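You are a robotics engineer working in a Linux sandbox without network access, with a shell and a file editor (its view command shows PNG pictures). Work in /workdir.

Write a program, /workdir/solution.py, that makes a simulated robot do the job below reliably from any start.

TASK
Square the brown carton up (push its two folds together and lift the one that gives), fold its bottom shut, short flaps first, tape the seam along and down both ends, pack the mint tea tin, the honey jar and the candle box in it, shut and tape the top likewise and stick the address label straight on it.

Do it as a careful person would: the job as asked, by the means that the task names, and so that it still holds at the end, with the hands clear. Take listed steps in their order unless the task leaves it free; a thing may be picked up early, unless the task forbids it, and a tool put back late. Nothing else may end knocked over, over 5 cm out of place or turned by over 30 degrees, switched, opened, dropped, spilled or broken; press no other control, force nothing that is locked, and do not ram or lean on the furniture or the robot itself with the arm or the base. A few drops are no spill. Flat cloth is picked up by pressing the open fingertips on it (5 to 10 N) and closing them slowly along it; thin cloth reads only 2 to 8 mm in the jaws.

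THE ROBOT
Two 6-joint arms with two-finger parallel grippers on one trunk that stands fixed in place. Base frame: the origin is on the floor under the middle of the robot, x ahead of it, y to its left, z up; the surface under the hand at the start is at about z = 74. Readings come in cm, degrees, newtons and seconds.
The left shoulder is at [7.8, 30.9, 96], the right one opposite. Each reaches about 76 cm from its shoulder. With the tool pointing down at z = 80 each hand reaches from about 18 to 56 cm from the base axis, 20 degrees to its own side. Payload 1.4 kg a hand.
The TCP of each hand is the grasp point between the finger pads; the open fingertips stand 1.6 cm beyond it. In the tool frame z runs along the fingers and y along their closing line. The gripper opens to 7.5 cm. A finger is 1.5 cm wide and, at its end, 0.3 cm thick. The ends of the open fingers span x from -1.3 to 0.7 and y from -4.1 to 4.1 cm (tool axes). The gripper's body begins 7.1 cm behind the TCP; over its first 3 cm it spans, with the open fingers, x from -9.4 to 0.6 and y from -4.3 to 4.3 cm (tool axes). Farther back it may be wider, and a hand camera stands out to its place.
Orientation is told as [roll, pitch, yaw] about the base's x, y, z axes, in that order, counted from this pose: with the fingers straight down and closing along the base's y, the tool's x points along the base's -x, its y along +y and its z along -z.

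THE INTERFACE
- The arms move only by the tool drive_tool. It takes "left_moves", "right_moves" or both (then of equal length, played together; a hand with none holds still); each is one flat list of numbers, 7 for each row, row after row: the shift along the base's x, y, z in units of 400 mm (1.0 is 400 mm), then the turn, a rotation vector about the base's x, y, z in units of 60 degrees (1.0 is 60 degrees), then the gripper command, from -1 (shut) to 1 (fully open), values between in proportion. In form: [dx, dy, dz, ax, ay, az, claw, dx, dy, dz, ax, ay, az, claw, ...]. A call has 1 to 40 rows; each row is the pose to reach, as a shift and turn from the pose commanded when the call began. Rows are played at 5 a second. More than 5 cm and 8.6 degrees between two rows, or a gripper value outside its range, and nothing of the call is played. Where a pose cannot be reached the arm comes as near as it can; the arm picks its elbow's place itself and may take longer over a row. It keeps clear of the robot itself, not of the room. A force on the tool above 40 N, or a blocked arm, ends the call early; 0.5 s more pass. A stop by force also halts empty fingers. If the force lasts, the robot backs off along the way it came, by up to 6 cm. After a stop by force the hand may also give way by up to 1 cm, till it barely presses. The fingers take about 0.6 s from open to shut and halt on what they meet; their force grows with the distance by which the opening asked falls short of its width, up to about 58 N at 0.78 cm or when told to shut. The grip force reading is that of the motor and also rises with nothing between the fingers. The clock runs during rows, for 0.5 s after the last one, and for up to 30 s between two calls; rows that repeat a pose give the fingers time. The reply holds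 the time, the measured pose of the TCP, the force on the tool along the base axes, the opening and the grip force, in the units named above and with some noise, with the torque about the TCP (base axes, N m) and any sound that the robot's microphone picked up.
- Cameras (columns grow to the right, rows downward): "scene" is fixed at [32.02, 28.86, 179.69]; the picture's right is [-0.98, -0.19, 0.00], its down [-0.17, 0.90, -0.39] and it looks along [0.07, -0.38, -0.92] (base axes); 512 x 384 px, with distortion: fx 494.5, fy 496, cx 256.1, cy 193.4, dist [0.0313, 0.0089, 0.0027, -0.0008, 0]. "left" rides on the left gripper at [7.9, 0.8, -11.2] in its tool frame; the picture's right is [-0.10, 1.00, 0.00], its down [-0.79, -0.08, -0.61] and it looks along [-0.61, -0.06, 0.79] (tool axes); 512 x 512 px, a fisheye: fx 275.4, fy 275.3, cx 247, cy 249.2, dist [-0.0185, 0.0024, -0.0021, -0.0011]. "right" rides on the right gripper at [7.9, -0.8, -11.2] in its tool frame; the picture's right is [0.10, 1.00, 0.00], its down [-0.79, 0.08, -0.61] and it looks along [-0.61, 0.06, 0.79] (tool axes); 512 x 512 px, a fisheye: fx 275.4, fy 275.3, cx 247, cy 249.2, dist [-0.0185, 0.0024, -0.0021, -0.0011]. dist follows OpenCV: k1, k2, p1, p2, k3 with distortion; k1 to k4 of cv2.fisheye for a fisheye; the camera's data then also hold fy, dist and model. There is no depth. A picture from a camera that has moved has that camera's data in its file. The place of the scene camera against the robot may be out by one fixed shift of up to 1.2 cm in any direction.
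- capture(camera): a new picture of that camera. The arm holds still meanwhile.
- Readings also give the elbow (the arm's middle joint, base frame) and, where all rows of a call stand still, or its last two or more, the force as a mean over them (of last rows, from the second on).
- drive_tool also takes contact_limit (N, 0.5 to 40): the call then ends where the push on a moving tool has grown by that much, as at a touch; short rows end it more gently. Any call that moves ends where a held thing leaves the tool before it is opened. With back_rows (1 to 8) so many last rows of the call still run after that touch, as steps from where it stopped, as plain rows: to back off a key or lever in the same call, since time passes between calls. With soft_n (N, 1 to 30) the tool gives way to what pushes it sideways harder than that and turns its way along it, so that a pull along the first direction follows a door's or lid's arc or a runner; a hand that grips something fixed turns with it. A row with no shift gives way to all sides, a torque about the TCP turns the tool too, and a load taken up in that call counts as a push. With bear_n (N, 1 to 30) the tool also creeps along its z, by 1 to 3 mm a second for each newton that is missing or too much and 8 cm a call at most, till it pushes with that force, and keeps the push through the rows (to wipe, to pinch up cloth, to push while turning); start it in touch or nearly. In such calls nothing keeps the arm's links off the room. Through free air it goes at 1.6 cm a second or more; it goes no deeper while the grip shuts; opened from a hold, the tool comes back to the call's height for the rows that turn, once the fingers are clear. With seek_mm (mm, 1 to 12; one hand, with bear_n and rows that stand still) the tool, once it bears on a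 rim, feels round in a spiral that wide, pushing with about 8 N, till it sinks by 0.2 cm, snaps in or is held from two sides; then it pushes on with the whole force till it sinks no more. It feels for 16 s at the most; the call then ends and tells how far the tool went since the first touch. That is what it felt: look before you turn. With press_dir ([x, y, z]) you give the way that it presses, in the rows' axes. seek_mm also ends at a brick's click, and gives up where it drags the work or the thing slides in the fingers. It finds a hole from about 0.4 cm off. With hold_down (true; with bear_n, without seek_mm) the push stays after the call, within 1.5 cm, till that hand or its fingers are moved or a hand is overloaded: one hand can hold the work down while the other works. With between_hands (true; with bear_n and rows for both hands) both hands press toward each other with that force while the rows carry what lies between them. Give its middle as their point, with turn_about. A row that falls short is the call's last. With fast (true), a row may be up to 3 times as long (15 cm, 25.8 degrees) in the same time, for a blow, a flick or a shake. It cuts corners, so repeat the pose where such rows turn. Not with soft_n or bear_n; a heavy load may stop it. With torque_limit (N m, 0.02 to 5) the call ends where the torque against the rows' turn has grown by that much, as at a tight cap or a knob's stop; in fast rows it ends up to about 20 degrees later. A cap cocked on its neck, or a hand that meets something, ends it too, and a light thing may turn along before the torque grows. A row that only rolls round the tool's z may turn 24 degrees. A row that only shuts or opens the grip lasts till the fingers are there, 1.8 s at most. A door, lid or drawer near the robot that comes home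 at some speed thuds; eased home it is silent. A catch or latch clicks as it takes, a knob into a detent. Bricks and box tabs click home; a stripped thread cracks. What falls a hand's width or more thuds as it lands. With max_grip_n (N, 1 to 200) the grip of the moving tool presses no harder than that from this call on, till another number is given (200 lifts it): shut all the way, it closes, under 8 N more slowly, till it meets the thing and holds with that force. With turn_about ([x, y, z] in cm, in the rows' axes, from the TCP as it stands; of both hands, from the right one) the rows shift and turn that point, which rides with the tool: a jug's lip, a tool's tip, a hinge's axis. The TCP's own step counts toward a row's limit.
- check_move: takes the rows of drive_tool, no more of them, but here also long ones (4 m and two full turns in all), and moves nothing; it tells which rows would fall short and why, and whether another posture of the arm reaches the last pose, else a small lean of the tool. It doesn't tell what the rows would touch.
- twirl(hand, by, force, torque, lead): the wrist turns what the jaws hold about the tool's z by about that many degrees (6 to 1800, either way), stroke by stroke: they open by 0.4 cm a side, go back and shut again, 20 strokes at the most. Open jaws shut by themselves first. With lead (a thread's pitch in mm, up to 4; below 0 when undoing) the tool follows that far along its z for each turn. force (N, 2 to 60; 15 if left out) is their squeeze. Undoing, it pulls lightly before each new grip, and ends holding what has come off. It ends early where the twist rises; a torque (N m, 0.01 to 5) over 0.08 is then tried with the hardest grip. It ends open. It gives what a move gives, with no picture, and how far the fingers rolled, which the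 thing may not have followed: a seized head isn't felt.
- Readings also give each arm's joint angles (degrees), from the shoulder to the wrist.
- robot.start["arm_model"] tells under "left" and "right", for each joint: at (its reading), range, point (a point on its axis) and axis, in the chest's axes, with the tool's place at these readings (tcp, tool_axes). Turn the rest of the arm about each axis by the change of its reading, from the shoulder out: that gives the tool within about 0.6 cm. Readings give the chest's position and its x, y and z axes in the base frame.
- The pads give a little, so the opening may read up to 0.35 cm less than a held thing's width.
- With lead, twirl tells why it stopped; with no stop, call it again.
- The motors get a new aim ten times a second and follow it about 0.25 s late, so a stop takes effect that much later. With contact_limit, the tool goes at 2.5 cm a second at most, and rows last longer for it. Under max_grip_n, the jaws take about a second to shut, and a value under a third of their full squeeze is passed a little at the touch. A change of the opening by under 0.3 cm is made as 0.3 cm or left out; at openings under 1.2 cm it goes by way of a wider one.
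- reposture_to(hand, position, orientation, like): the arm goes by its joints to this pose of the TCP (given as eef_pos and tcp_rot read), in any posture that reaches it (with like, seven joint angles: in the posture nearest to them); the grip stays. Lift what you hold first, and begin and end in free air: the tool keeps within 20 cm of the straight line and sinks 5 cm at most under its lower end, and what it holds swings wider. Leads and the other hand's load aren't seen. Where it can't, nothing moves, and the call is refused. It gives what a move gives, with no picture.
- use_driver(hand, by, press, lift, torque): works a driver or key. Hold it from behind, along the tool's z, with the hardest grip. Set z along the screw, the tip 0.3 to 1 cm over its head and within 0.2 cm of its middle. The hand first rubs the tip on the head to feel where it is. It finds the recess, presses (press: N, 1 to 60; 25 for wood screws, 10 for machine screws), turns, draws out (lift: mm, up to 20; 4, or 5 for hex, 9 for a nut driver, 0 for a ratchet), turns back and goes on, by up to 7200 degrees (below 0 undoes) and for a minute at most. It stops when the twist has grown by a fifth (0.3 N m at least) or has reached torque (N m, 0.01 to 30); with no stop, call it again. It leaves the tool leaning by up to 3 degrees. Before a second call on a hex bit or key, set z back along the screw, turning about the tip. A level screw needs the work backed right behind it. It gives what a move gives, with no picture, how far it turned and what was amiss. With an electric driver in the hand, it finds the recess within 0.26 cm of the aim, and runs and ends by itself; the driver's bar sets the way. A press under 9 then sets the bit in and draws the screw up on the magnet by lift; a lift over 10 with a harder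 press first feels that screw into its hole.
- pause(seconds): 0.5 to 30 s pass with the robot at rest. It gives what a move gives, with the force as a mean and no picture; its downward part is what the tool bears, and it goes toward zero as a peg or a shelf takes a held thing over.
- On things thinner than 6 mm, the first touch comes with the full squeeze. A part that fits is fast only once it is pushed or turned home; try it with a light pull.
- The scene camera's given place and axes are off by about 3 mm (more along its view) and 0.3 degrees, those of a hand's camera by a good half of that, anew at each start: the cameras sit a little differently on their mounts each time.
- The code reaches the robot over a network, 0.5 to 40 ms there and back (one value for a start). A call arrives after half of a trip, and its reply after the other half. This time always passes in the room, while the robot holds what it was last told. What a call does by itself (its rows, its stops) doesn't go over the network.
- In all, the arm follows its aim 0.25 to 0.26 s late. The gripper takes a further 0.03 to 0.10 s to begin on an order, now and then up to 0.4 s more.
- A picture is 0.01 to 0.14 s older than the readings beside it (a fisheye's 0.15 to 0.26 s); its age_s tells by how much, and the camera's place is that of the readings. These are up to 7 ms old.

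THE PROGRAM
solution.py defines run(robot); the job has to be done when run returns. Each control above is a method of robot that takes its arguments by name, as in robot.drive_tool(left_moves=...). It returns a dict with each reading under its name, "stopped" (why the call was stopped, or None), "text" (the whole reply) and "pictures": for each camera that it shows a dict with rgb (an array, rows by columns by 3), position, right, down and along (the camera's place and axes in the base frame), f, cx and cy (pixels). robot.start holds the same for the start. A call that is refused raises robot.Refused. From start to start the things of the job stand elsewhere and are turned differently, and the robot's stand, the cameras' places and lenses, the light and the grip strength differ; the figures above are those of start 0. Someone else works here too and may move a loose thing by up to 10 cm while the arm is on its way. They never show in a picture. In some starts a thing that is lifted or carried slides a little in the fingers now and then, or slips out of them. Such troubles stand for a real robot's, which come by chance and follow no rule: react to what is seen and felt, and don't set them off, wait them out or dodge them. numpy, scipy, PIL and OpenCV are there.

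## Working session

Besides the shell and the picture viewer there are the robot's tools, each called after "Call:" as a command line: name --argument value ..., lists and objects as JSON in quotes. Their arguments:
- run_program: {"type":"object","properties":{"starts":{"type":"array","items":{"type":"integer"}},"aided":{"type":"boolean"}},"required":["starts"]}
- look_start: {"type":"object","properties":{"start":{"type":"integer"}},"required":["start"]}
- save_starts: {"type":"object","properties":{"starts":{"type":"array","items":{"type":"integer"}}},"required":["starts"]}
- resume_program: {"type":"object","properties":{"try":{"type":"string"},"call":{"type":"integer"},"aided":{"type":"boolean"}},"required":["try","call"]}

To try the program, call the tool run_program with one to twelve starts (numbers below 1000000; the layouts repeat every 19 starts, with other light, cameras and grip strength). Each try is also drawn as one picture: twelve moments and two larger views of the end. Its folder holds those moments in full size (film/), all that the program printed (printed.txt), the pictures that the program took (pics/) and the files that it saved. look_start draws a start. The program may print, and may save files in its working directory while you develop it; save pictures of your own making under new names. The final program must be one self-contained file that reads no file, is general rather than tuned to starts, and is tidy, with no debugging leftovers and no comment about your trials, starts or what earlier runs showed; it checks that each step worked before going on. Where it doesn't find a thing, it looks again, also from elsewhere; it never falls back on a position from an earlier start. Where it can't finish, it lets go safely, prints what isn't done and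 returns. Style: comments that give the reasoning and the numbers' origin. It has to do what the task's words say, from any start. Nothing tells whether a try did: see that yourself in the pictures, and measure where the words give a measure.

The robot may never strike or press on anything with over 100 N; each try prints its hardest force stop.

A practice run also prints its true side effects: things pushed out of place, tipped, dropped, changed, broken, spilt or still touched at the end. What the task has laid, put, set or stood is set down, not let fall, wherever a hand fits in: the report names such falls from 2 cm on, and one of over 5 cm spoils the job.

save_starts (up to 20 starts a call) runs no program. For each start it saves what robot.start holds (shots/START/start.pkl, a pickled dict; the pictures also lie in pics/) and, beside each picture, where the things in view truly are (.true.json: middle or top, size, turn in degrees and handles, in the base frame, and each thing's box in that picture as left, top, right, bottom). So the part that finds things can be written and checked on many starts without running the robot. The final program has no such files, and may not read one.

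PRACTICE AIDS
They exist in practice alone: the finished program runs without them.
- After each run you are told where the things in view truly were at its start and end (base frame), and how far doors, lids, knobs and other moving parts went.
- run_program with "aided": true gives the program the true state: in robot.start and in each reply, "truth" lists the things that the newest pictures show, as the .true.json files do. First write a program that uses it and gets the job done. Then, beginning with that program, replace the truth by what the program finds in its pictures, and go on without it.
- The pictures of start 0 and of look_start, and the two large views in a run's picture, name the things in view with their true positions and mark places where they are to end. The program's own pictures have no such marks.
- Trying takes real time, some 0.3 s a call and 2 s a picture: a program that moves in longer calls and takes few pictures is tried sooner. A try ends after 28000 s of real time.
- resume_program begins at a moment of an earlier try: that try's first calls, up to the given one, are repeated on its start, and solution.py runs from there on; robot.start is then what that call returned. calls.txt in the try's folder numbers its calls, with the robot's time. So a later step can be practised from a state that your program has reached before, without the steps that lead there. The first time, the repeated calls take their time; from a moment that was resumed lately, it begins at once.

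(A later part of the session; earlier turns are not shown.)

```bash
cd /workdir && cat p/e_things.py p/f_see.py
```

```text
# ---------------------------------------------------------------- what the things look like

# Colours as brightness, log(red/green) and log(green/blue), each against the table's, as the pictures show them.
TINTS = {'red': (-0.35, 0.72, -0.13), 'crimson': (-0.35, 0.58, -0.33), 'orange': (-0.2, 0.2, 0.48), 'gold': (0.05, -0.08, 0.33),
         'green': (-0.85, -0.5, 0), 'white': (0.45, -0.21, -0.28), 'black': (-0.5, -0.22, -0.31), 'wood': (0, 0, 0)}
TINT_SPREAD = vec(0.45, 0.14, 0.18)


def rectangle(u, v, z, length, width, step=2.5):
    """Points along a level rectangle and its direction there, as an array of (point, direction)."""
    corners = vec(u, v, z) + vec((-1, -1, 0), (1, -1, 0), (1, 1, 0), (-1, 1, 0)) * vec(length, width, 0) / 2
    marks = []
    for a, b in zip(corners, np.roll(corners, -1, 0)):
        count = max(1, round(norm(b - a) / step))
        marks += [(a + (b - a) * t, unit(b - a)) for t in (np.arange(count) + 0.5) / count]
    return np.array(marks)


def ring(u, v, z, radius, count=14):
    turns = rz(np.arange(count) * 360 / count)
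    return np.stack([vec(u, v, z) + turns[..., 0] * radius, turns[..., 1]], 1)


def posts(length, width, *heights):
    return np.array([(point, Z) for point in grid([-length / 2, length / 2], [-width / 2, width / 2], heights)])


def point_of(x, y, z):
    return np.stack(np.broadcast_arrays(x, y, z), -1)


@dataclass
class Thing:
    """A rigid thing, in its own frame: u along it, v across it and the height above the table.

    Its place may be given by arrays, for as many places at once.
    """
    name: str
    solids: list       # boxes that fill it
    marks: list        # its sharp edges, as (point, direction)
    spots: dict        # colour: points that show this colour from most sides
    x: float = 0
    y: float = 0
    yaw: float = 0
    z: float = TABLE

    @property
    def R(self):
        return rz(self.yaw)

    def at(self, u=0.0, v=0.0, z=0.0):
        return point_of(self.x, self.y, self.z) + self.R @ vec(u, v, z)

    def placed(self, points):
        return self.at()[..., None, :] + points @ np.swapaxes(self.R, -1, -2)

    def boxes(self):
        return [(self.at(*centre), self.R @ R, half) for centre, R, half in self.solids]

    def edges(self, pick=slice(None)):
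        marks = np.vstack(self.marks)[pick]
        return self.placed(marks[:, 0]), marks[:, 1] @ np.swapaxes(self.R, -1, -2)


# All sizes are measured in the pictures. The goods stand on the tray's floor, 0.6 cm above the table.
TIN = Thing('mint tea tin', [box((0, 0, 4), (5, 5, 6.8))],
            [rectangle(0, 0, 7.35, 4.9, 4.9, 1.3), rectangle(0, 0, 6.2, 5, 5), rectangle(0, 0, 0.6, 4.8, 4.8), posts(4.8, 4.8, 2, 3.5, 5)],
            {'green': grid([-1.9, 1.9], [-1.9, 1.9], [1.3, 5.3]), 'gold': grid([-1.5, 1.5], [-1.5, 1.5], [7.3])})
JAR = Thing('honey jar', [box((0, 0, 3.8), (4.5, 4.5, 6.4), rz(turn)) for turn in (0, 45)],
            [ring(0, 0, 7, 2.35), ring(0, 0, 5.8, 2.45), ring(0, 0, 0.6, 2.45)],
            {'gold': ring(0, 0, 7, 1.7, 8)[:, 0], 'orange': ring(0, 0, 5, 2.3, 6)[:, 0]})
CANDLES = Thing('candle box', [box((0, 0, 3.1), (9, 4.6, 5))],
                [rectangle(0, 0, 5.6, 9, 4.6, 1.5), rectangle(0, 0, 0.6, 9, 4.6), posts(9, 4.6, 1.8, 3.1, 4.4)],
                {'crimson': grid([-3.7, -1.2, 1.2, 3.7], [-1.6, 1.6], [1.5, 5])})
TRAY = Thing('tray', [box((0, 0, 0.7), (22, 14, 1.4))], [rectangle(0, 0, 0.8, 21.3, 13.4, 1.5)], {})
# The label lies on its feeder and stands 2.4 cm out over its near end.
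LABEL = Thing('label', [box((2.6, 0, 3.7), (11.8, 12, 7.4)), box((0, 0, 7.3), (11.4, 7.6, 0.3))], [rectangle(0, 0, 7.5, 11.4, 7.6, 1)],
              {'white': grid([-5.2, -1.5, 2, 5.2], [-3.3, 3.3], [7.5]), 'black': grid([0, 3.5, 7.2], [-4.9, 4.9], [4, 7.3])})
STUCK_LABEL = Thing('label on the carton', [], [rectangle(0, 0, 0, 11.4, 7.6, 1)], {'white': LABEL.spots['white'] * (1, 1, 0)})
# The tape gun lies on its side: handle, roll and roller.
GUN = Thing('tape gun', [box((-9.1, -1.65, 2.9), (12.4, 2.4, 3.2)), box((11, -3.2, 2.9), (8.5, 4, 5.6), rz(-35))]
            + [box((3.65, 1.05, 2.9), (10, 4.3, 5), rz(turn)) for turn in (0, 45, 90, 135)],
            [rectangle(-9.1, -1.65, 4.25, 12.2, 2, 1.5), rectangle(-9.1, -1.65, 1.5, 12.2, 2, 1.5), ring(3.65, 1.05, 5.4, 5.3, 20),
             ring(3.65, 1.05, 5.4, 3.7), ring(3.65, 1.05, 0.6, 5.3), ring(13.9, -4.8, 5.7, 1.05, 8)],
            {'red': np.vstack([grid([-14, -11, -8, -5], [-1.65], [2.2, 3.8]), ring(3.65, 1.05, 5.4, 2.3, 4)[:, 0]]),
             'orange': ring(3.65, 1.05, 5, 4.6, 8)[:, 0]})
# The leaflet leans back on its stand; its place is the middle of its foot.
LEAFLET = Thing('leaflet', [box(ry(30.6) @ Z * 15.2, (1, 42, 30.6), ry(30.6))], [rectangle(-15.4, 0, 0, 30, 41.9) @ ry(120.6).T], {})

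# The carton between the middle planes of its board.
LENGTH, WIDTH, HEIGHT, FLAP, BOARD = 22.05, 15.3, 9.6, 7.6, 0.35
FLAT = 3.5             # the angle between its walls as it lies flat
SHORT, LONG = ('left', 'right'), ('near', 'far')
# Points on its panels' edges: the panel, how far along each of its two sides, and which side the edge runs along.
# The hinges are left to the walls, and the corners to the long walls.
CARTON_MARKS = np.array([(panel, s, t, 1) for panel in range(12) for t in (1, -1)[:1 + (panel < 4)]
                         for s in np.linspace(-0.85, 0.85, 5 if panel % 4 < 2 else 7)]
                        + [(panel, s, t, 2) for panel in range(2, 12) for s in (1, -1) for t in (-0.6, 0, 0.6)])


@dataclass
class Carton:
    """u runs to its right end, v to its far wall and w to the end that is up. Lying, that end faces the robot.

    Its place and angles may be given by arrays, for as many cartons at once.
    """
    x: float
    y: float
    yaw: float
    skew: float = 90       # the angle between its walls
    left: float = 0        # the flaps at the end that is up: 0 in line with their walls and 90 shut
    right: float = 0
    near: float = 0
    far: float = 0
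    under: float = 0       # all flaps at the other end
    lying: float = 0       # 1 on its near wall, 0 on its end, and between these while it is turned
    taped: bool = False    # whether the end that is up is taped shut
    contents: tuple = ()   # boxes that fill what is packed, in its own frame
    name = 'carton'
    spots = {}

    @property
    def R(self):
        return rz(self.yaw) @ rx(90 * self.lying)

    def at(self, u=0.0, v=0.0, w=0.0):
        on_wall, on_end = 0.2 + WIDTH / 2 * sin(self.skew), HEIGHT / 2 + max(0.2, FLAP * cos(self.under))
        z = on_wall * sin(90 * self.lying) + on_end * cos(90 * self.lying)
        return point_of(self.x, self.y, TABLE + z) + self.R @ vec(u, v, w)

    def slid(self, u):
        return replace(self, x=self.x + u * cos(self.yaw), y=self.y + u * sin(self.yaw))

    def wall(self, name):
        """The middle of a wall, half its length as a vector, and its inward normal."""
        R = self.R
        along, across = R[..., 0] * LENGTH / 2, apply(R, rz(self.skew)[..., 0]) * WIDTH / 2
        side = -1 if name in ('left', 'near') else 1
        if name in SHORT:
            return self.at() + side * along, across, side * unit(np.cross(R[..., 2], across))
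        return self.at() + side * across, along, -side * R[..., 1]

    def flap(self, name, angle, end=1):
        """The middle of a flap's hinge, the flap's direction from there, and the direction in which it folds."""
        middle, _, inward = self.wall(name)
        up, angle = end * self.R[..., 2], np.asarray(angle)[..., None]
        # The short flaps fold in under the long ones, so their hinges lie a board's thickness lower.
        hinge = middle + up * (HEIGHT / 2 - 0.4 * (name in SHORT))
        return hinge, up * cos(angle) + inward * sin(angle), inward * cos(angle) - up * sin(angle)

    def panels(self):
        """The walls, the upper flaps and the other flaps, each as its middle and half of each of its sides."""
        walls, flaps = [], {1: [], -1: []}
        for name in SHORT + LONG:
            middle, along, _ = self.wall(name)
            walls += [middle, along, self.R[..., 2] * (HEIGHT / 2 - 0.4 * (name in SHORT))]
            for end, angle in ((1, getattr(self, name)), (-1, self.under)):
                hinge, out, _ = self.flap(name, angle, end)
                flaps[end] += [hinge + out * FLAP / 2, along - unit(along) * 0.2, out * FLAP / 2]
        vectors = np.stack(np.broadcast_arrays(*walls, *flaps[1], *flaps[-1]), -2)
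        return vectors.reshape(*vectors.shape[:-2], 12, 3, 3)

    def boxes(self):
        board = [(middle, np.column_stack([unit(a), unit(b), unit(np.cross(a, b))]), vec(norm(a), norm(b), BOARD / 2))
                 for middle, a, b in self.panels()]
        return board + [(self.at(*centre), self.R @ R, half) for centre, R, half in self.contents]

    def edges(self, pick=slice(None)):
        panel, s, t, way = CARTON_MARKS[pick].T
        panels, panel = self.panels(), panel.astype(int)
        points = panels[..., panel, 0, :] + s[:, None] * panels[..., panel, 1, :] + t[:, None] * panels[..., panel, 2, :]
        return points, unit(panels)[..., panel, way.astype(int), :]


def boxes_of(things):
    return [solid for thing in things for solid in thing.boxes()]
# ---------------------------------------------------------------- seeing

def hidden(eye, points, boxes):
    """Whether a box stands between the eye and each point. The boxes count as a little smaller than they are."""
    start = points + unit(eye - points) * 0.3
    blocked = np.zeros(points.shape[:-1], bool)
    for centre, R, half in boxes:
        a, way = (start - centre) @ R, (eye - start) @ R + 1e-9
        reach = np.sign(way) * np.maximum(half - 0.3, 0.02)
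        blocked |= np.maximum(((-reach - a) / way).max(-1), 0) < np.minimum(((reach - a) / way).min(-1), 1)
    return blocked


class View:
    """A picture prepared for fitting models to it. Some forty are needed at once, so they are kept in 16-bit fixed point."""

    ONE = 4096

    def __init__(self, camera, rig):
        self.camera = camera
        free, rgb = self.free_of_robot(rig), camera.rgb.astype(np.float32)
        self.free = np.int16(free * self.ONE)
        # The table, which fills most of the picture, gives the camera's brightness and colour cast.
        light = np.log(cv2.GaussianBlur(rgb, (0, 0), 1) + 12) @ np.float32([[1 / 3, 1, 0], [1 / 3, -1, 1], [1 / 3, 0, -1]])
        table = camera.project(grid(range(28, 58, 2), range(-60, 30, 2), [TABLE]))[None]
        table = self.read(light * self.ONE, table)[self.read(self.free, table) > 0.9]
        self.tint = np.int16((light - np.median(table[table[:, 1] > 0.15] if len(table) > 30 else light[free], 0)) * self.ONE)
        # Edges as vectors of twice their angle, so that opposite gradients add up and grain cancels out.
        smooth = np.sqrt(cv2.GaussianBlur(rgb, (0, 0), 0.8))
        gx, gy = cv2.Sobel(smooth, -1, 1, 0), cv2.Sobel(smooth, -1, 0, 1)
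        energy = (gx * gx + gy * gy).sum(-1)
        scale = self.free / (energy + cv2.GaussianBlur(energy, (0, 0), 2) + 4 * np.median(energy[free]))
        self.edges = np.int16(np.dstack([(gy * gy - gx * gx).sum(-1) * scale, -2 * (gx * gy).sum(-1) * scale]))
        self.blurred = {}

    def free_of_robot(self, rig):
        camera = self.camera
        mask = camera.mask.copy()
        boxes = BODY[1:] if camera.name == 'scene' else []
        for arm in rig.arms:
            q, gap = camera.postures[arm.name]
            if arm.name != camera.name:
                boxes = boxes + link_boxes(arm.side, arm.true(q), gap, arm.shift)
            elif gap > 1:
                # Each finger moves about 22 pixels for each cm that it opens.
                for half, side in ((GRIPPER_OUTLINE[:8], 1), (GRIPPER_OUTLINE[8:], -1)):
                    cv2.fillConvexPoly(mask, cv2.convexHull(np.int32([*half, *(half + (side * 11 * gap, 0))])), 0)
        for centre, R, half in boxes:
            corners = centre + grid(*[(-1, 0, 1)] * 3) * (half + 0.5) @ R.T
            ahead = unit(corners - camera.p) @ camera.R[:, 2] > 0.2
            if ahead.sum() > 2:
                cv2.fillConvexPoly(mask, cv2.convexHull(np.int32(camera.project(corners[ahead]))), 0)
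        return cv2.erode(mask, np.ones((5, 5)), borderValue=0) > 0

    def read(self, picture, pixels):
        return cv2.remap(picture, pixels.astype(np.float32), None, cv2.INTER_LINEAR) / np.float32(self.ONE)

    def sees(self, points, boxes):
        return self.read(self.free, self.camera.project(points)[None])[0] * ~hidden(self.camera.p, points, boxes)

    def edge_match(self, points, directions, blur):
        """About 1 where the picture has an edge at the point and along the direction, about 0 in grain."""
        if blur not in self.blurred:
            self.blurred[blur] = cv2.GaussianBlur(self.edges, (0, 0), blur)
        pixels = self.camera.project(points)
        way = unit(self.camera.project(points + directions * 0.1) - pixels + 1e-6)
        found = self.read(self.blurred[blur], pixels) * (1.3 + 0.5 * blur)
        return found[..., 0] * (way[..., 0] ** 2 - way[..., 1] ** 2) + found[..., 1] * 2 * way[..., 0] * way[..., 1]

    def tint_match(self, points, tints):
        pixels = self.camera.project(points)
        off = (self.read(self.tint, pixels) - tints) / TINT_SPREAD
        free = self.read(self.free, pixels)
        return np.exp(-dot(off, off) / 2) * free, free


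def peak(candidates, scores):
    """The middle of the candidates that score nearly best."""
    return candidates[scores >= scores.max() - 0.05 * np.ptp(scores)].mean(0)


def colour_score(views, thing):
    if not thing.spots:
        return 0
    points = thing.placed(np.vstack(list(thing.spots.values())))
    tints = np.vstack([[TINTS[name]] * len(own) for name, own in thing.spots.items()])
    match, seen = sum(np.array(view.tint_match(points, tints)) for view in views)
    return (match / (seen + 1)).mean(-1)


def edge_score(views, model, boxes, blur, samples):
    """A function that tells for an array of models how well the edges are found that are in sight as this one stands.

    A score of 0.5 means that most of them are.
    """
    seen = np.array([view.sees(model.edges()[0], boxes + model.boxes()) > 0.9 for view in views])
    pick = np.random.default_rng(0).permutation(np.flatnonzero(seen.any(0)))[:samples]
    seen = seen[:, pick]

    def score(models):
        points, directions = np.broadcast_arrays(*models.edges(pick))
        found = [view.edge_match(points[:, own], directions[:, own], blur).sum(1) for view, own in zip(views, seen) if own.any()]
        return sum(found, np.zeros(len(points))) / max(seen.sum(), 12)

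    return score


def vary(model, reach, score, tries):
    """The model with the fields named in reach changed, by no more than that, so that its score is highest."""
    now, span = vec(*[getattr(model, name) for name in reach]), vec(*reach.values())
    best, least = search(lambda x: -score(replace(model, **dict(zip(reach, x.T)))), now - span, now + span, tries, 3)
    return replace(model, **dict(zip(reach, best))), -least


def locate(views, model, far, turn, others=(), **more):
    """Finds a thing within far cm and turn degrees of where the model has it; more: other fields to fit, and by how much.

    Returns the fitted model and its score.
    """
    boxes, guesses = boxes_of(others), [model]
    radius = norm((model.edges()[0] - model.at())[:, :2]).max()
    if far > 2:
        steps, turns = np.arange(-far, far, 1.3), np.linspace(-turn, turn, 1 + 2 * round(turn * radius / 90))
        places = grid(model.x + steps, model.y + steps, model.yaw + turns)
        by_edges, scores = edge_score(views, model, boxes, 5, 50), []
        for part in np.array_split(places, 1 + len(places) // 3000):
            models = replace(model, x=part[:, 0], y=part[:, 1], yaw=part[:, 2])
            # A thing does not stand in another one: the tin's lid is as golden as the jar's.
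            taken = box_distance(models.at(0, 0, 4), boxes) < 1
            scores.append((colour_score(views, models) if model.spots else by_edges(models)) - taken)
        scores, guesses = np.concatenate(scores), []
        # Creases and print look much like edges, so the best few places all get a closer look.
        for _ in range(2 if model.spots else 5):
            x, y, yaw = places[scores.argmax()]
            guesses.append(replace(model, x=x, y=y, yaw=yaw))
            scores[norm(places[:, :2] - (x, y)) < 3] = -9
    reach, fits = dict(x=2, y=2, yaw=min(turn, 200 / radius), **more), []
    for guess in guesses:
        points = guess.edges()[0]
        near = sorted(views, key=lambda view: -view.sees(points, boxes).mean() / norm(view.camera.p - guess.at()))[:6]
        by_edges = edge_score(near, guess, boxes, 3.5, 70)
        guess = vary(guess, reach, lambda models: by_edges(models) + colour_score(near, models) / 2, 700)[0]
        guess, score = vary(guess, {name: span * 0.3 for name, span in reach.items()}, edge_score(near, guess, boxes, 2, 120), 150)
        fits.append((score + colour_score(near, replace(guess, x=vec(guess.x))), guess, near))
    _, model, near = max(fits, key=lambda fit: fit[0])
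    return vary(model, {name: span * 0.12 for name, span in reach.items()}, edge_score(near, model, boxes, 1, 400), 100)


def flap_angle(views, carton, name, low, high):
    """The angle in this range at which the pictures show the flap's edges best, and its score."""
    panel = 4 + (SHORT + LONG).index(name)
    angles = np.arange(low, high + 1, 1.5)
    points, directions = replace(carton, **{name: angles}).edges(CARTON_MARKS[:, 0] == panel)
    boxes = [solid for i, solid in enumerate(carton.boxes()) if i != panel]
    others = np.delete(carton.panels(), panel, 0)
    outlines = others[:, None, 0] + rectangle(0, 0, 0, 2, 2, 0.1)[:, 0, :2] @ others[:, 1:]
    found = seen = 0
    for view in views:
        # An edge counts for little where another panel explains it.
        worth = cv2.polylines(np.full_like(view.free, view.ONE), np.int32(view.camera.project(outlines) + 0.5), True, 0.3 * view.ONE, 5)
        weights = view.sees(points.reshape(-1, 3), boxes).reshape(len(angles), -1) * view.read(worth, view.camera.project(points))
        found, seen = found + (view.edge_match(points, directions, 2) * weights).sum(1), seen + weights.sum(1)
    score = found / np.maximum(seen, 0.4 * len(views) * points.shape[1])
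    # Where the pictures show little, the angle that was expected is the likelier one.
    best = (score + 0.12 * np.exp(-((angles - getattr(carton, name)) / 15) ** 2)).argmax()
    return angles[best], score[best]
```

```bash
cd /workdir && python3 q8.py 141_start3041 1016; cat q8.py; cat p/z_dev.py
```

```text
from data import *
import sys
ims = []
d = f'runs/{sys.argv[1]}'; n = int(sys.argv[2])
bench = load(d + '/state_survey.pkl')[0]; cams = list(pictures(d[5:]).values())
i = max(k for k, c in enumerate(cams) if c.n <= n + 1); own = cams[i - 2:i + 1]
show([c.rgb for c in own], 3)
# ---------------------------------------------------------------- DEV ONLY
import re, pickle, sys, time, contextlib, traceback, os
np.set_printoptions(precision=1, suppress=True, linewidth=200)
Arm.amends = np.zeros(3)
class Dev:
    n = 0; truth = {}; fresh = {}; pics = []; calls = 0; reply = {'text': ''}
def note_truth(reply):
    Dev.fresh = {t['name'].replace('brown carton ', ''): t for t in reply.get('truth', [])}; Dev.truth.update(Dev.fresh)
def fmt(v, d=1): return ' '.join(f'{x:.{d}f}' for x in v)
def flaps_text():
    T = Dev.fresh; sh = lambda k: ''.join(w[0].upper() if w == 'back' else w[0] for w in k.split()[:2])
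    out = [f"{sh(k)}={t['now']:.0f}" for k, t in sorted(T.items(), key=lambda k: k[0].split()[1:]) if 'now' in t and 'flap' in k and abs(t['now']) > 1.5 and not ('bottom' in k and abs(t['now'] - 90) < 0.5)]
    for k in ('left wall', 'right wall', 'back wall'):
        if k in T: out.append('th=%.0f' % (T[k]['now'] if k[0] != 'b' else 180 - T[k]['now'])); break
    if 'brown carton' in T: t = T['brown carton']; out.append(f"{fmt(t['centre'])} y{t['yaw']:.0f} t{t['tilt']}")
    return ' '.join(out)
class Spy:
    def __init__(s, robot): Dev.last = robot.start; s.r = robot; s.start = robot.start; s.Refused = robot.Refused; note_truth(robot.start)
    def __getattr__(s, k):
        def call(**kw):
            r = getattr(s.r, k)(**kw); Dev.n += 1
            if k != 'check_move': note_truth(r); Dev.reply = r
            if k == 'drive_tool': Dev.last = r
            return r
        return call
_drive, _capture = Rig.drive, Rig.capture
def drive(self, part, options):
    try: _drive(self, part, options)
    except Unreachable as e: Dev.reply = dict(Dev.last, text='', stopped='UNREACHABLE ' + re.sub(r'(, \d+)+|; another.*', '', str(e))); raise
    finally:
        extra = [l for l in Dev.reply['text'].split('\n') if not l.startswith(('clock', 'left_', 'right_', 'chest', 'left joints', 'right joints'))]
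        print(f'[{Dev.n}]', ' | '.join(f"{a.name[0]} {fmt(a.goal[0] + a.goal[1] @ TIP)} e {fmt(a.lag)} F {fmt(Dev.reply[a.name + '_force'], 0)}" + (f' gap {a.gap}' if abs(a.gap - a.grip) > 0.15 else '') for a in part[0]), '|', flaps_text(), *(['!!', Dev.reply['stopped'], *extra] if extra or Dev.reply['stopped'] else []))
def capture(self, name):
    c = _capture(self, name); c.truth = dict(Dev.truth); c.fresh = set(Dev.fresh); c.n = Dev.n; Dev.pics.append(c); return c
Rig.drive, Rig.capture = drive, capture
class Pickler(pickle.Pickler):
    def persistent_id(s, o):
        if isinstance(o, Spy): return 'robot'
        if isinstance(o, type) and o.__name__ in globals() and globals()[o.__name__] is o and o.__module__ == __name__: return 'class:' + o.__name__
def save(obj, path):
    with open(path, 'wb') as f: Pickler(f).dump(obj)
def load(path, robot=None):
    with open(path, 'rb') as f:
        u = pickle.Unpickler(f); u.persistent_load = lambda k: robot if k == 'robot' else globals()[k[6:]]; return u.load()
def resume(robot, pattern):
    import glob
    def off(f):
        b = load(f, robot)[0]; return sum(norm(a.reading[0] - robot.start[a.name + '_eef_pos']) for a in b.rig.arms)
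    f = min(glob.glob('/workdir/runs/' + pattern), key=off); print('RESUME', f, off(f)); bench, Dev.n, Dev.truth = load(f, robot); Dev.start = int(re.search(r'start(\d+)', f)[1])
    if not hasattr(bench, 'gun_place'): bench.gun_place = bench.things['tape gun']
    return bench
TRUE = {'mint tea tin': ('mint tea tin', 0, 90), 'honey jar': ('honey jar', 0, 1e-3), 'candle box': ('candle box', 0, 180), 'tray': ('gift tray', 0, 180), 'label': ('address label', 90, 360), 'label on the carton': ('address label', 90, 180), 'tape gun': ('red tape gun', 0, 360)}
def true_carton(T):
    for a, b in (('left wall', 'right wall'), ('brown carton', 'back wall')):
        if a in T and b in T and 'brown carton' in T: return (vec(*T[a]['centre']) + T[b]['centre']) / 2, T['brown carton']['yaw']
def error_of(t, T):
    if t.name == 'carton':
        c = true_carton(T)
        if c: return vec(*(t.at() - c[0]), wrap(t.yaw - c[1], 180))
    elif t.name in TRUE and TRUE[t.name][0] in T:
        k, dy, period = TRUE[t.name]; return vec(t.x - T[k]['centre'][0], t.y - T[k]['centre'][1], 0, wrap(t.yaw - T[k]['yaw'] - dy, period))
def report(bench, model, found, score, fits):
    e = error_of(found, Dev.truth); g = getattr(bench, 'gauge', 0)
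    print('  LOOK', found.name, fmt((found.x, found.y, found.yaw)), ('skew %.0f' % found.skew if found.name == 'carton' else ''), 'moved', fmt((found.x - model.x, found.y - model.y, found.yaw - model.yaw)), 'score %.2f' % score, *['(%.2f)' % f[1] for f in fits[1:]], 'err', '?' if e is None else fmt(e - g))
    for c in Dev.pics[-len(bench.views):]: c.found = found
def mark(bench, name):
    views, bench.views = bench.views, []; save((bench, Dev.n, Dev.truth), f'state_{name}.pkl'); bench.views = views
    print('MARK', name, 'call', Dev.n, 'cpu %.0f' % time.process_time(), 'clock', Dev.reply.get('clock') if isinstance(Dev.reply, dict) else '')
def dev_survey(robot):
    bench = survey(robot)
    E = {k: error_of(t, Dev.truth) for k, t in bench.things.items()}; E = {k: e for k, e in E.items() if e is not None}
    bench.gauge = np.median(list(E.values()), 0) * (1, 1, 0, 0) if E else 0
    print('gauge', bench.gauge, *[f'| {k[:3]} {fmt(e - bench.gauge)}' for k, e in E.items()])
    return bench
def run(robot):
    t = time.time()
    with open('out.txt', 'w', buffering=1) as f, contextlib.redirect_stdout(f):
        try: dev_main(Spy(robot))
        except Exception: traceback.print_exc(file=f); sys.stderr.write('EXC\n')
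    for c in Dev.pics: c.rgb = c.mask = None
    save(Dev.pics, 'pics.pkl'); print('wall', round(time.time() - t), 'cpu', round(time.process_time()))
def true_roller(bench):
    T = Dev.fresh; g = T.get('red tape gun'); c = bench.carton
    pair = next(((a, b) for a, b in (('left wall', 'right wall'), ('brown carton', 'back wall')) if a in T and b in T), None)
    if g is None or 'brown carton' not in T: return None
    R = rz(c.yaw + wrap(T['brown carton']['yaw'] - c.yaw, 180))
    if pair: mid = (vec(*T[pair[0]]['centre']) + T[pair[1]]['centre']) / 2
    else: d = vec(*T['brown carton']['centre']); s = np.sign((c.at() - d) @ R[:, 1]); mid = d + R @ vec(0.35, 7.63 * s, 0)
    G = bench.right.pose[1] @ WORK_GRIPS[c.under][1].T; a = unit(vec(*g['centre']) - g['handles'][0]); b = G @ unit(vec(9.36, 1.75, 0))
    return (vec(*g['centre']) + turned(np.degrees(np.cross(b, a))) @ G @ vec(14, -4.9, 0) - mid) @ R
def show_roller(stroke, want, press, pull):
    bench = stroke.bench; t = true_roller(bench); G = bench.carton.R.T @ bench.right.pose[1] @ WORK_GRIPS[bench.carton.under][1].T
    h = ' '.join(l[7:] for l in Dev.reply['text'].split('\n') if l.startswith('heard'))
    print(f'<{Dev.n}>', fmt(want[::2]), 'F', fmt((press, pull)), '| is', fmt(stroke.roller), 'L%.0f' % np.degrees(np.arctan2(-G[2, 0], G[0, 0])), 'a%.1f' % stroke.aside, '| T', '?' if t is None else fmt(t), h)
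_play = Rig.play
def trace(rows=3, every=0, cams=('scene',)):
    """plays in short calls, with pictures"""
    def play(self, all_rows, **o):
        n = len(next(iter(all_rows.values())))
        if not rows or len(all_rows) < Dev.trace_arms: return _play(self, all_rows, **o)
        for k, i in enumerate(range(0, n, rows)):
            _play(self, {a: own[i:i + rows] for a, own in all_rows.items()}, **o)
            if every and k % every == 0:
                for c in cams: self.capture(c)
    Rig.play = play
Dev.trace_arms = 2
```

View /workdir/v/a.png

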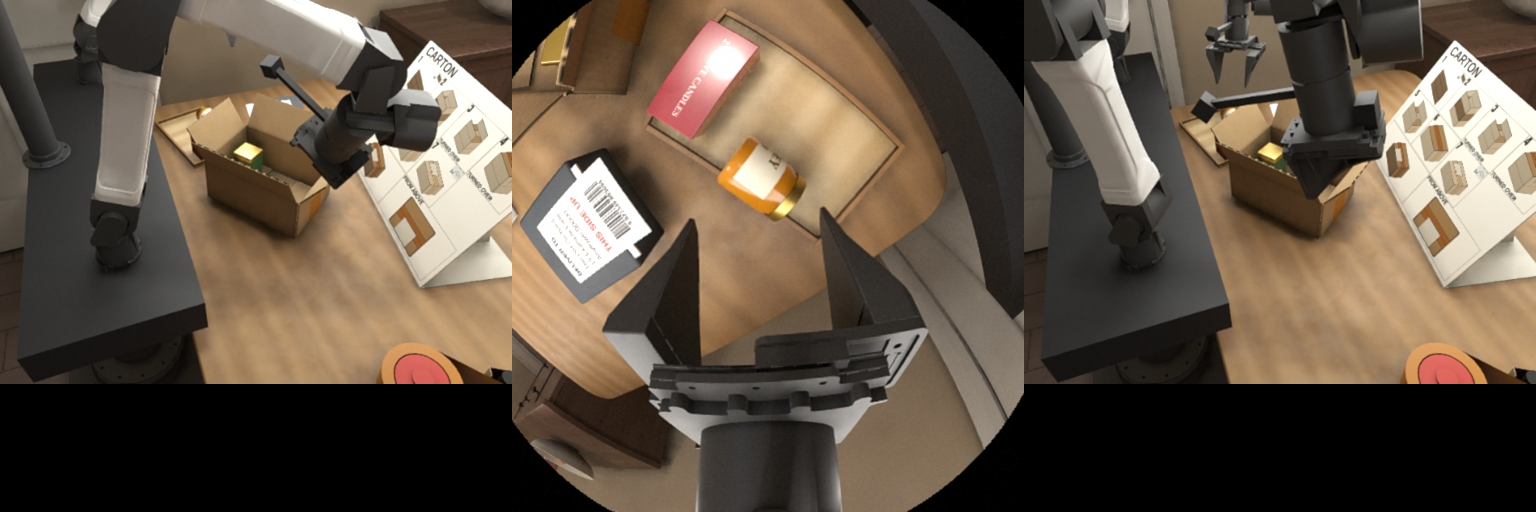

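```bash
cd /workdir && cp -r p p_bak_ctx12 && cat data.py; cat p/c_plan.py
```

```text
from sol import *
import glob, json
def rundir(n): return f'/workdir/runs/{79 if n < 10 else 80:03d}_start{n}'
def calib(n): return load(f'/workdir/cal/{n}.pkl')
def show(ims, cols, path='v/a.png', scale=1):
    ims = [np.clip(i, 0, 255).astype(np.uint8) for i in ims]; ims = [np.dstack([i] * 3) if i.ndim == 2 else i for i in ims]
    h, w = max(i.shape[0] for i in ims), max(i.shape[1] for i in ims); rows = -(-len(ims) // cols); out = np.zeros((rows * h, cols * w, 3), np.uint8)
    for k, i in enumerate(ims): out[k // cols * h:k // cols * h + i.shape[0], k % cols * w:k % cols * w + i.shape[1]] = i
    if scale != 1: out = cv2.resize(out, None, fx=scale, fy=scale, interpolation=cv2.INTER_AREA if scale < 1 else cv2.INTER_CUBIC)
    cv2.imwrite(path, out[..., ::-1])
def pictures(run, state=None):
    d = glob.glob(f'/workdir/runs/{run}')[0]; cams = load(d + '/pics.pkl')
    files = sorted((f for f in glob.glob(d + '/pics/*.png') if '/000_' not in f), key=lambda f: int(f.split('/')[-1].split('_')[0]))[-len(cams):]
    for c, f in zip(cams, files):
        assert c.name in f, (c.name, f)
        c.rgb = cv2.imread(f)[..., ::-1].copy(); c.file = f[f.rindex('/') + 1:-4]; c.mask = HAND_MASK if c.fisheye else np.full(c.rgb.shape[:2], 255, np.uint8)
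    return {c.file: c for c in cams}
def dots(im, c, pts, col=(0, 255, 0), k=1):
    for p in c.project(pts): cv2.circle(im, tuple(int(v) for v in (p + 0.5) * k), 2, col, -1)
    return im
# ---------------------------------------------------------------- clearance and paths

# The robot's own platform, mast and head, measured in its pictures, and the table.
PLATFORM = box((0, 0, 84), (31.6, 90, 8.4))
BODY = [PLATFORM, box((-4.6, 0, 115), (7, 7, 60)), box((-3, 0, 146), (20, 26, 16))]
# The robot's guard goes by the commanded posture, which lies some centimetres beyond that of a hand that presses.
PLATFORM_BERTH = (PLATFORM[0] + 3 * X, *PLATFORM[1:])
ARM_BASES = [box((6, y, 93.5), (10, 10, 11)) for y in (-30, 30)]
TABLE_TOP = box((60, 0, TABLE - 5), (90, 200, 10))
EYE = vec(7.9, 0.8, -11.2)             # the left hand's camera in its tool frame; the right one's is mirrored

# Tool rotations to choose from: every 10 degrees of lean, and every 15 degrees about the fingers.
ROTATIONS = np.array([rz(way) @ ry(-lean) @ rz(roll - way) @ DOWN for lean in range(0, 100, 10)
                      for way in np.arange(0, 360, 360 / max(1, round(30 * sin(lean)))) for roll in range(0, 360, 15)])


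def hand_balls(side, gap):
    """Balls (x, y, z, radius) that outline the hand in the tool frame.

    A finger is a wedge: from its end it thickens by 21 degrees on the outside and widens by 55 degrees toward -x.
    """
    rows, half = [], gap / 2
    for back in (0, 1, 2, 3.2, 4.5, 5.9):
        thick, wide = 0.3 + 0.39 * back, 1.1 + 1.45 * back
        rows += [(x, y, 1.6 - back, 0) for x in np.linspace(0.3, 0.3 - wide, 2 + int(back / 2)) for y in (-half - thick, half + thick)]
        r, cores = (0.9 * thick, [0]) if gap < 1 else (thick / 2, [-half - thick / 2, half + thick / 2])
        rows += [(x, y, 1.6 - back, r) for x in np.linspace(0.3 - r, 0.3 - wide + 1.8 * r, 3) for y in cores if back]
    rails = ((-5.3, max(3.6, half + 1.9)), (-7.5, 3.5))
    rows += [(x, y, z, 0.8) for x in np.linspace(-8.7, -0.3, 5) for z, wide in rails for y in np.linspace(-wide, wide, 5)]
    rows += [(-4.4, 0, z, 3.0) for z in (-10, -12.5, -15, -17.5)]
    rows += [(8.6, 0.8 * side, -12.1, 1.9), (5.2, 0.5 * side, -12, 1.1), (2, 0.3 * side, -11.6, 1.1)]
    return np.array(rows)


def forearm_start(joints, axes):
    """The forearm is cranked: it starts beside the elbow."""
    d = joints[3] - joints[2]
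    return joints[3] - (d * cos(ELBOW_BEND) + np.cross(axes[1], d) * sin(ELBOW_BEND)) * cos(ELBOW_BEND)


def wrist_motor(joints, axes):
    """The fifth joint's motor stands out along its axis."""
    return joints[4] + 6.5 * unit(np.cross(joints[4] - joints[3], axes[1]))


def arm_balls(side, q, hand):
    """Centres, for each row of q, and radii of the hand's balls and of 13 more along the arm, the upper arm's last."""
    p, R, joints, axes = chain(side, q)
    crank = forearm_start(joints, axes)
    links = [wrist_motor(joints, axes), joints[4], joints[3]]
    links += [joints[3] + (crank - joints[3]) * t for t in (0.17, 0.34, 0.5, 0.67, 0.84)]
    links += [joints[2] + (joints[1] - joints[2]) * t for t in (0.2, 0.4, 0.6)] + [joints[2], crank]
    centres = np.concatenate([p[:, None] + hand[:, :3] @ R.transpose(0, 2, 1), np.stack(links, 1)], 1)
    return centres, np.r_[hand[:, 3], 3.6, 3.8, 4.6, 4.8, [4.2] * 7, 6, 6]


def link_boxes(side, q, gap, shift=0):
    p, R, joints, axes = chain(side, q)
    crank, motor = forearm_start(joints, axes), wrist_motor(joints, axes)
    hand = (((-1.5, 0, 0.1), (4, gap + 2, 3)), ((-3.5, 0, -3), (8, gap + 5, 3)), ((-4.5, 0, -6.4), (10, max(9, gap + 5.7), 4)),
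            ((-4.4, 0, -14), (6, 6, 10)), ((6, 0.8 * side, -12), (8, 3.5, 3.5)))
    boxes = [box(p + R @ vec(*centre), size, R) for centre, size in hand]
    boxes += [bar(joints[3], joints[4], 6.5, axes[1]), bar(joints[4], motor, 6.4, axes[1]), bar(crank, joints[3], 8, axes[1]),
              bar(joints[1], joints[2], 7.5, axes[1]), box((joints[2] + crank) / 2, (10, 10, 15), frame(crank - joints[2], axes[1]))]
    return [(centre + shift, axes, half) for centre, axes, half in boxes]


@dataclass
class Space:
    """What an arm has to keep clear of."""
    things: list
    work: list = ()        # what the fingertips are to touch: the nearer to them, the less room is asked for
    guarded: list = ()     # the other arm as the robot believes it to stand, which its own guard goes by

    def plus(self, things=(), work=()):
        return Space([*self.things, *things], [*self.work, *work], self.guarded)

    def beside(self, arm, q=None, gap=None):
        """The same with this arm standing in it."""
        q, gap = arm.aim if q is None else q, arm.grip if gap is None else gap
        p, R = arm.pose_at(q)
        held = [box(p + R @ ball[:3], [1.8 * ball[3]] * 3, R) for ball in arm.held]
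        return Space([*self.things, *link_boxes(arm.side, arm.true(q), gap, arm.shift), *held], self.work,
                     [*self.guarded, *link_boxes(arm.side, q, gap)])


def clearance(arm, q, gap, space):
    """The least distance between the arm and the things in space, for each row of q."""
    q, bare = np.atleast_2d(q), hand_balls(arm.side, gap)
    hand = np.vstack([bare, arm.held])
    centres, radii = arm_balls(arm.side, arm.true(q), hand)
    centres += arm.shift
    room = box_distance(centres, space.things) - radii
    if len(space.work):
        far = np.r_[norm(np.c_[hand[:, 0], abs(hand[:, 1]) - gap / 2, hand[:, 2]] - TIP), [30] * 13]
        near = box_distance(centres, space.work) - radii + 0.3 * (far < 3)
        room = np.minimum(room, np.where(far < 1.5, 9, near * np.maximum(1, 10 / np.maximum(far, 1))))
    centres, radii = arm_balls(arm.side, q, bare)
    # check_move shows that the guard steps in at up to 1.5 cm from the other arm and 0.7 cm from the body.
    guard = (box_distance(centres, space.guarded) - radii).min(1) - 1.5
    body = (box_distance(centres[:, :-5], BODY + ARM_BASES) - radii[:-5]).min(1) - 0.7
    return np.minimum(room.min(1), np.minimum(guard, body))


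def strain(margin, room=2.0):
    """Cost of a posture: nothing with 12 degrees to the joints' limits and 2 cm of room."""
    return np.where(margin < 1, 999 - 5 * margin, np.maximum(2 - margin / 6, 0) ** 2 + 9 * np.maximum(2 - room, 0) ** 2)


def digging(R):
    """Cost of pressing down hard: with their flat side toward the card, the thin fingertips dig into it and get caught."""
    return 300 * np.maximum(abs(R[..., 2, 1]) - 0.45, 0) ** 2


def posture_cost(arm, p, R, gap, space, wish=0, room=2.0, keep=300):
    """The cost of each pose, on top of wish. Clearance is dear, so all but the most promising are ruled out."""
    q, margin = arm.solve(p, R)
    cost = strain(margin) + wish
    best = np.argsort(cost)[:keep]
    total = cost + 999
    total[best] = cost[best] + 9 * np.maximum(room - clearance(arm, q[best], gap, space), 0) ** 2
    if len(q) == 1: print('      m %.0f c %.1f' % (margin[0], clearance(arm, q, gap, space)[0]), end='')  # DEV
    return total


def best_hand(arms, cost, low, high, what):
    """The arm and the parameters with the least cost(arm, rows of parameters)."""
    plans = {arm: search(lambda x: cost(arm, x), low, high, 700, 4) for arm in arms}
    arm = min(plans, key=lambda arm: plans[arm][1])
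    cost(arm, plans[arm][0][None]); print('  hand', what, arm.name, plans[arm][0], *['%.0f' % plan[1] for plan in plans.values()])  # DEV
    if plans[arm][1] > 150:
        raise Trouble(f'no hand can {what}')
    return arm, plans[arm][0]


def thread(arm, stages, gap=0, stiff=1.0, keep=400):
    """Picks one pose of each stage (positions, rotations, costs, space) so that all fit and the joints move little.

    Returns the poses and their total cost.
    """
    layers = []
    for positions, rotations, costs, space in stages:
        positions = np.broadcast_to(positions, (len(rotations), 3))
        q, margin = arm.solve(positions, rotations)
        costs = costs + 0 * margin
        ok = np.flatnonzero(margin >= 1)
        if not len(ok):
            raise Trouble(f'the {arm.name} arm cannot reach {positions[0].round()}')
        # Clearance is dear, so it is reckoned for a random share of the candidates when there are very many.
        ok = ok[np.argsort(strain(margin[ok]) + costs[ok] + RANDOM.uniform(0, 2, len(ok)))[:4 * keep]]
        cost = strain(margin[ok], clearance(arm, q[ok], gap, space)) + costs[ok]
        best = np.argsort(cost)[:keep]
        ok, cost, back = ok[best], cost[best], None
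        if layers:
            q0, cost0 = layers[-1][2:4]
            ways = cost0 + stiff * (dot(q[ok], q[ok])[:, None] + dot(q0, q0) - 2 * q[ok] @ q0.T) / 900
            back, cost = ways.argmin(1), cost + ways.min(1)
        layers.append((positions[ok], rotations[ok], q[ok], cost, back))
    k = layers[-1][3].argmin()
    total, poses = layers[-1][3][k], []
    for positions, rotations, _, _, back in layers[::-1]:
        poses.append((positions[k], rotations[k]))
        k = None if back is None else back[k]
    return poses[::-1], total


def blend(keys, rotations):
    """A function that interpolates the rotations given at these values of its argument."""
    if len(keys) == 1:
        return lambda key: rotations[0]
    order = np.argsort(keys)
    slerp = Slerp(vec(*keys)[order], Rotation.from_matrix(np.array(rotations)[order]))
    return lambda key: slerp(np.clip(key, min(keys), max(keys))).as_matrix()


def plan_tips(rig, paths, keys, space_at, choices=None, pressing=(), stiff=3.0):
    """Chooses how the hands stand while their fingertips follow {arm: function of a key}.

    choices: {arm: function of a key that gives the rotations to choose from}. pressing: the arms that press down at the end.
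    Returns {arm: function from a key to a pose}.
    """
    chosen = {}
    for arm in list(paths) * len(paths):      # two hands take turns, each making way for the other
        other, stages = rig.other(arm), []
        for i, key in enumerate(keys):
            point, space = paths[arm](key), space_at(arm, key)
            if other in chosen:
                space = space.beside(other, other.solve(*chosen[other][i])[0], 0)
            elif other in paths:
                way = unit(unit((paths[other](key) - point) * (1, 1, 0)) + 0.7 * other.side * Y)
                space = space.plus([box((paths[other](key) + point) / 2 + 19 * way, (40, 60, 60), frame(Z, way))])
            else:
                space = space.beside(other)
            rotations = choices[arm](key) if choices else ROTATIONS
            stages.append((point - rotations @ TIP, rotations, digging(rotations) / 3 * (arm in pressing and key == keys[-1]), space))
        chosen[arm], _ = thread(arm, stages, 0, stiff)
        print('  tips', arm.name, 'cost %.0f' % _, [np.round(R[:, 2], 2).tolist() for _, R in (chosen[arm][0], chosen[arm][-1])])  # DEV

    def poses(arm):
        rotation = blend(keys, [R for _, R in chosen[arm]])
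        return lambda key: tip_at(paths[arm](key), rotation(key))

    return {arm: poses(arm) for arm in paths}


def backed(pose, by):
    """The pose drawn back along the fingers."""
    return pose[0] - pose[1][..., 2] * by, pose[1]


def raised(pose, by):
    return pose[0] + Z * by, pose[1]


def joint_line(side, q0, q1, step, turn):
    """Postures on the straight line in joint space, no farther apart than this at the tool."""
    p, R = forward(side, q0 + np.linspace(0, 1, 9)[:, None] * (q1 - q0))
    longest = max(norm(np.diff(p, axis=0)).max() / step, norm(rotvec(R[1:] @ R[:-1].transpose(0, 2, 1))).max() / turn)
    count = max(1, math.ceil(8 * longest))
    return q0 + np.arange(1, count + 1)[:, None] / count * (q1 - q0)


def find_path(arm, q0, q1, gap, space, upright, room):
    """Postures to pass on the way to q1, found by growing a tree of free lines from each end until they meet.

    upright: a direction in the tool frame that is to stay within 40 degrees of up.
    """
    ends = np.array([q0, q1])
    end_room, end_places = clearance(arm, ends, gap, space), forward(arm.side, ends)[0]
    if end_room[1] < -1:
        raise Trouble(f'there is no room for the {arm.name} arm')

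    def advance(a, b):
        """The postures on the line from a to b as far as it is free, and whether that is all of it."""
        q = joint_line(arm.side, a, b, 1.5, 4)
        # Where an end lies close to something, the room asked for grows with the distance from that end.
        needed = np.minimum((end_room - 0.25 + 0.15 * norm(forward(arm.side, q)[0][:, None] - end_places)).min(1), room)
        level = np.full(len(q), True) if upright is None else (arm.pose_at(q)[1] @ upright)[:, 2] > cos(40)
        for i in range(0, len(q), 12):
            free = level[i:i + 12] & (clearance(arm, q[i:i + 12], gap, space) >= needed[i:i + 12])
            if not free.all():
                return q[:i + free.argmin()], False
        return q, True

    def grow(tree, q):
        """A tree is a list of paths from its end. Extends the path that comes nearest to q."""
        path = min(tree, key=lambda path: norm((path[-1] - q) * (2, 2, 2, 1, 1, 0.5)))
        line, there = advance(path[-1], q)
        if there or len(line) > 1:
            tree.append(path + [line[-1 if there else -2]])
        return there

    trees = [[q0]], [[q1]]
    met = grow(trees[0], q1)
    trees[1].append([q1, q1])
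    for i in range(1200):
        if met:
            break
        own, other = trees[i % 2], trees[1 - i % 2]
        p, R = arm.pose_at(own[RANDOM.integers(len(own))][-1])
        spread = RANDOM.uniform(0.5, 4)
        via, margin = arm.solve(p + spread * (RANDOM.normal(0, 2, 3) + Z * RANDOM.uniform(0, 4) - R[:, 2] * RANDOM.uniform(0, 3)),
                                turned(RANDOM.normal(0, 7 * spread, 3)) @ R)
        count = len(own)
        if margin > 2 and abs(via[4] - 90) < 80:
            grow(own, via)
        met = len(own) > count and grow(other, own[-1][-1])
    if not met:
        raise Trouble(f'no free way for the {arm.name} arm')
    rest, path = trees[0][-1][1:] + trees[1][-1][-2::-1], [q0]
    while rest:
        k = next((k for k in range(len(rest) - 1, 0, -1) if advance(path[-1], rest[k])[1]), 0)
        path, rest = path + [rest[k]], rest[k + 1:]
    return path[1:]


def travel(rig, arm, pose, space, gap=None, upright=None, hold=1):
    """Takes an arm through free air to a pose."""
    q, margin = arm.solve(*pose)
    if margin < -1:
        raise Trouble(f'the {arm.name} arm cannot reach {pose[0].round()}')
    arm.grip, arm.trim = arm.grip if gap is None else gap, np.zeros(6)
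    for room in (2, 3.5, 5):
        path = find_path(arm, arm.aim, q, max(arm.grip, arm.gap), space.beside(rig.other(arm)), upright, room)
        postures = np.vstack([joint_line(arm.side, a, b, 3.5, 7) for a, b in zip([arm.aim] + path, path)] + [q] * hold)
        try:
            return rig.play({arm: [(posture, NO_FORCE) for posture in postures]})
        except Unreachable:
            if room == 5:
                raise


def back_off(rig, arm, space, far=6):
    """Frees a hand that may be touching something, by the short straight move that gains the most room."""
    space = space.beside(rig.other(arm))
    if clearance(arm, arm.q, arm.grip, space) < 3:
        p, R = arm.pose
        ways = unit(RANDOM.normal(0, 0.7, (120, 3)) - R[:, 2] + Z / 2)
        postures = [np.clip(arm.solve(p + ways * far * share, np.tile(R, (120, 1, 1)))[0], Q_MIN + 3, Q_MAX - 3)
                    for share in (0.15, 0.4, 0.7, 1)]
        best = np.argmax(sum(clearance(arm, q, arm.grip, space) - 99 * (arm.margin(q) < -9) for q in postures) - 4 * ways @ R[:, 2])
        rig.play({arm: [(arm.q, NO_FORCE)] + [(q[best], NO_FORCE) for q in postures]})


def bring(rig, poses, space, gap, hold=1):
    """Takes each arm in {arm: pose} there. If the second still stands in the way of the first, it goes aside."""
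    first, *others = poses
    for other in others:
        if clearance(first, first.solve(*poses[first])[0], gap, Space([]).beside(other)) < 4:
            park(rig, other, space)
    for arm, pose in poses.items():
        # Jaws that are still shutting as they arrive could catch a flap.
        if gap < arm.gap - 2 and clearance(arm, arm.aim, gap, space) > 3:
            rig.jaws(arm, gap)
        travel(rig, arm, pose, space, gap, hold=hold)


def park(rig, arm, space):
    """Takes an arm out to its own side, high over the table and out of the other's way."""
    travel(rig, arm, arm.pose_at(vec(-35, -10, 98, 72, 90, 0)), space, gap=0)
    if norm(arm.lag) > 1:
        rig.restate(arm)
```

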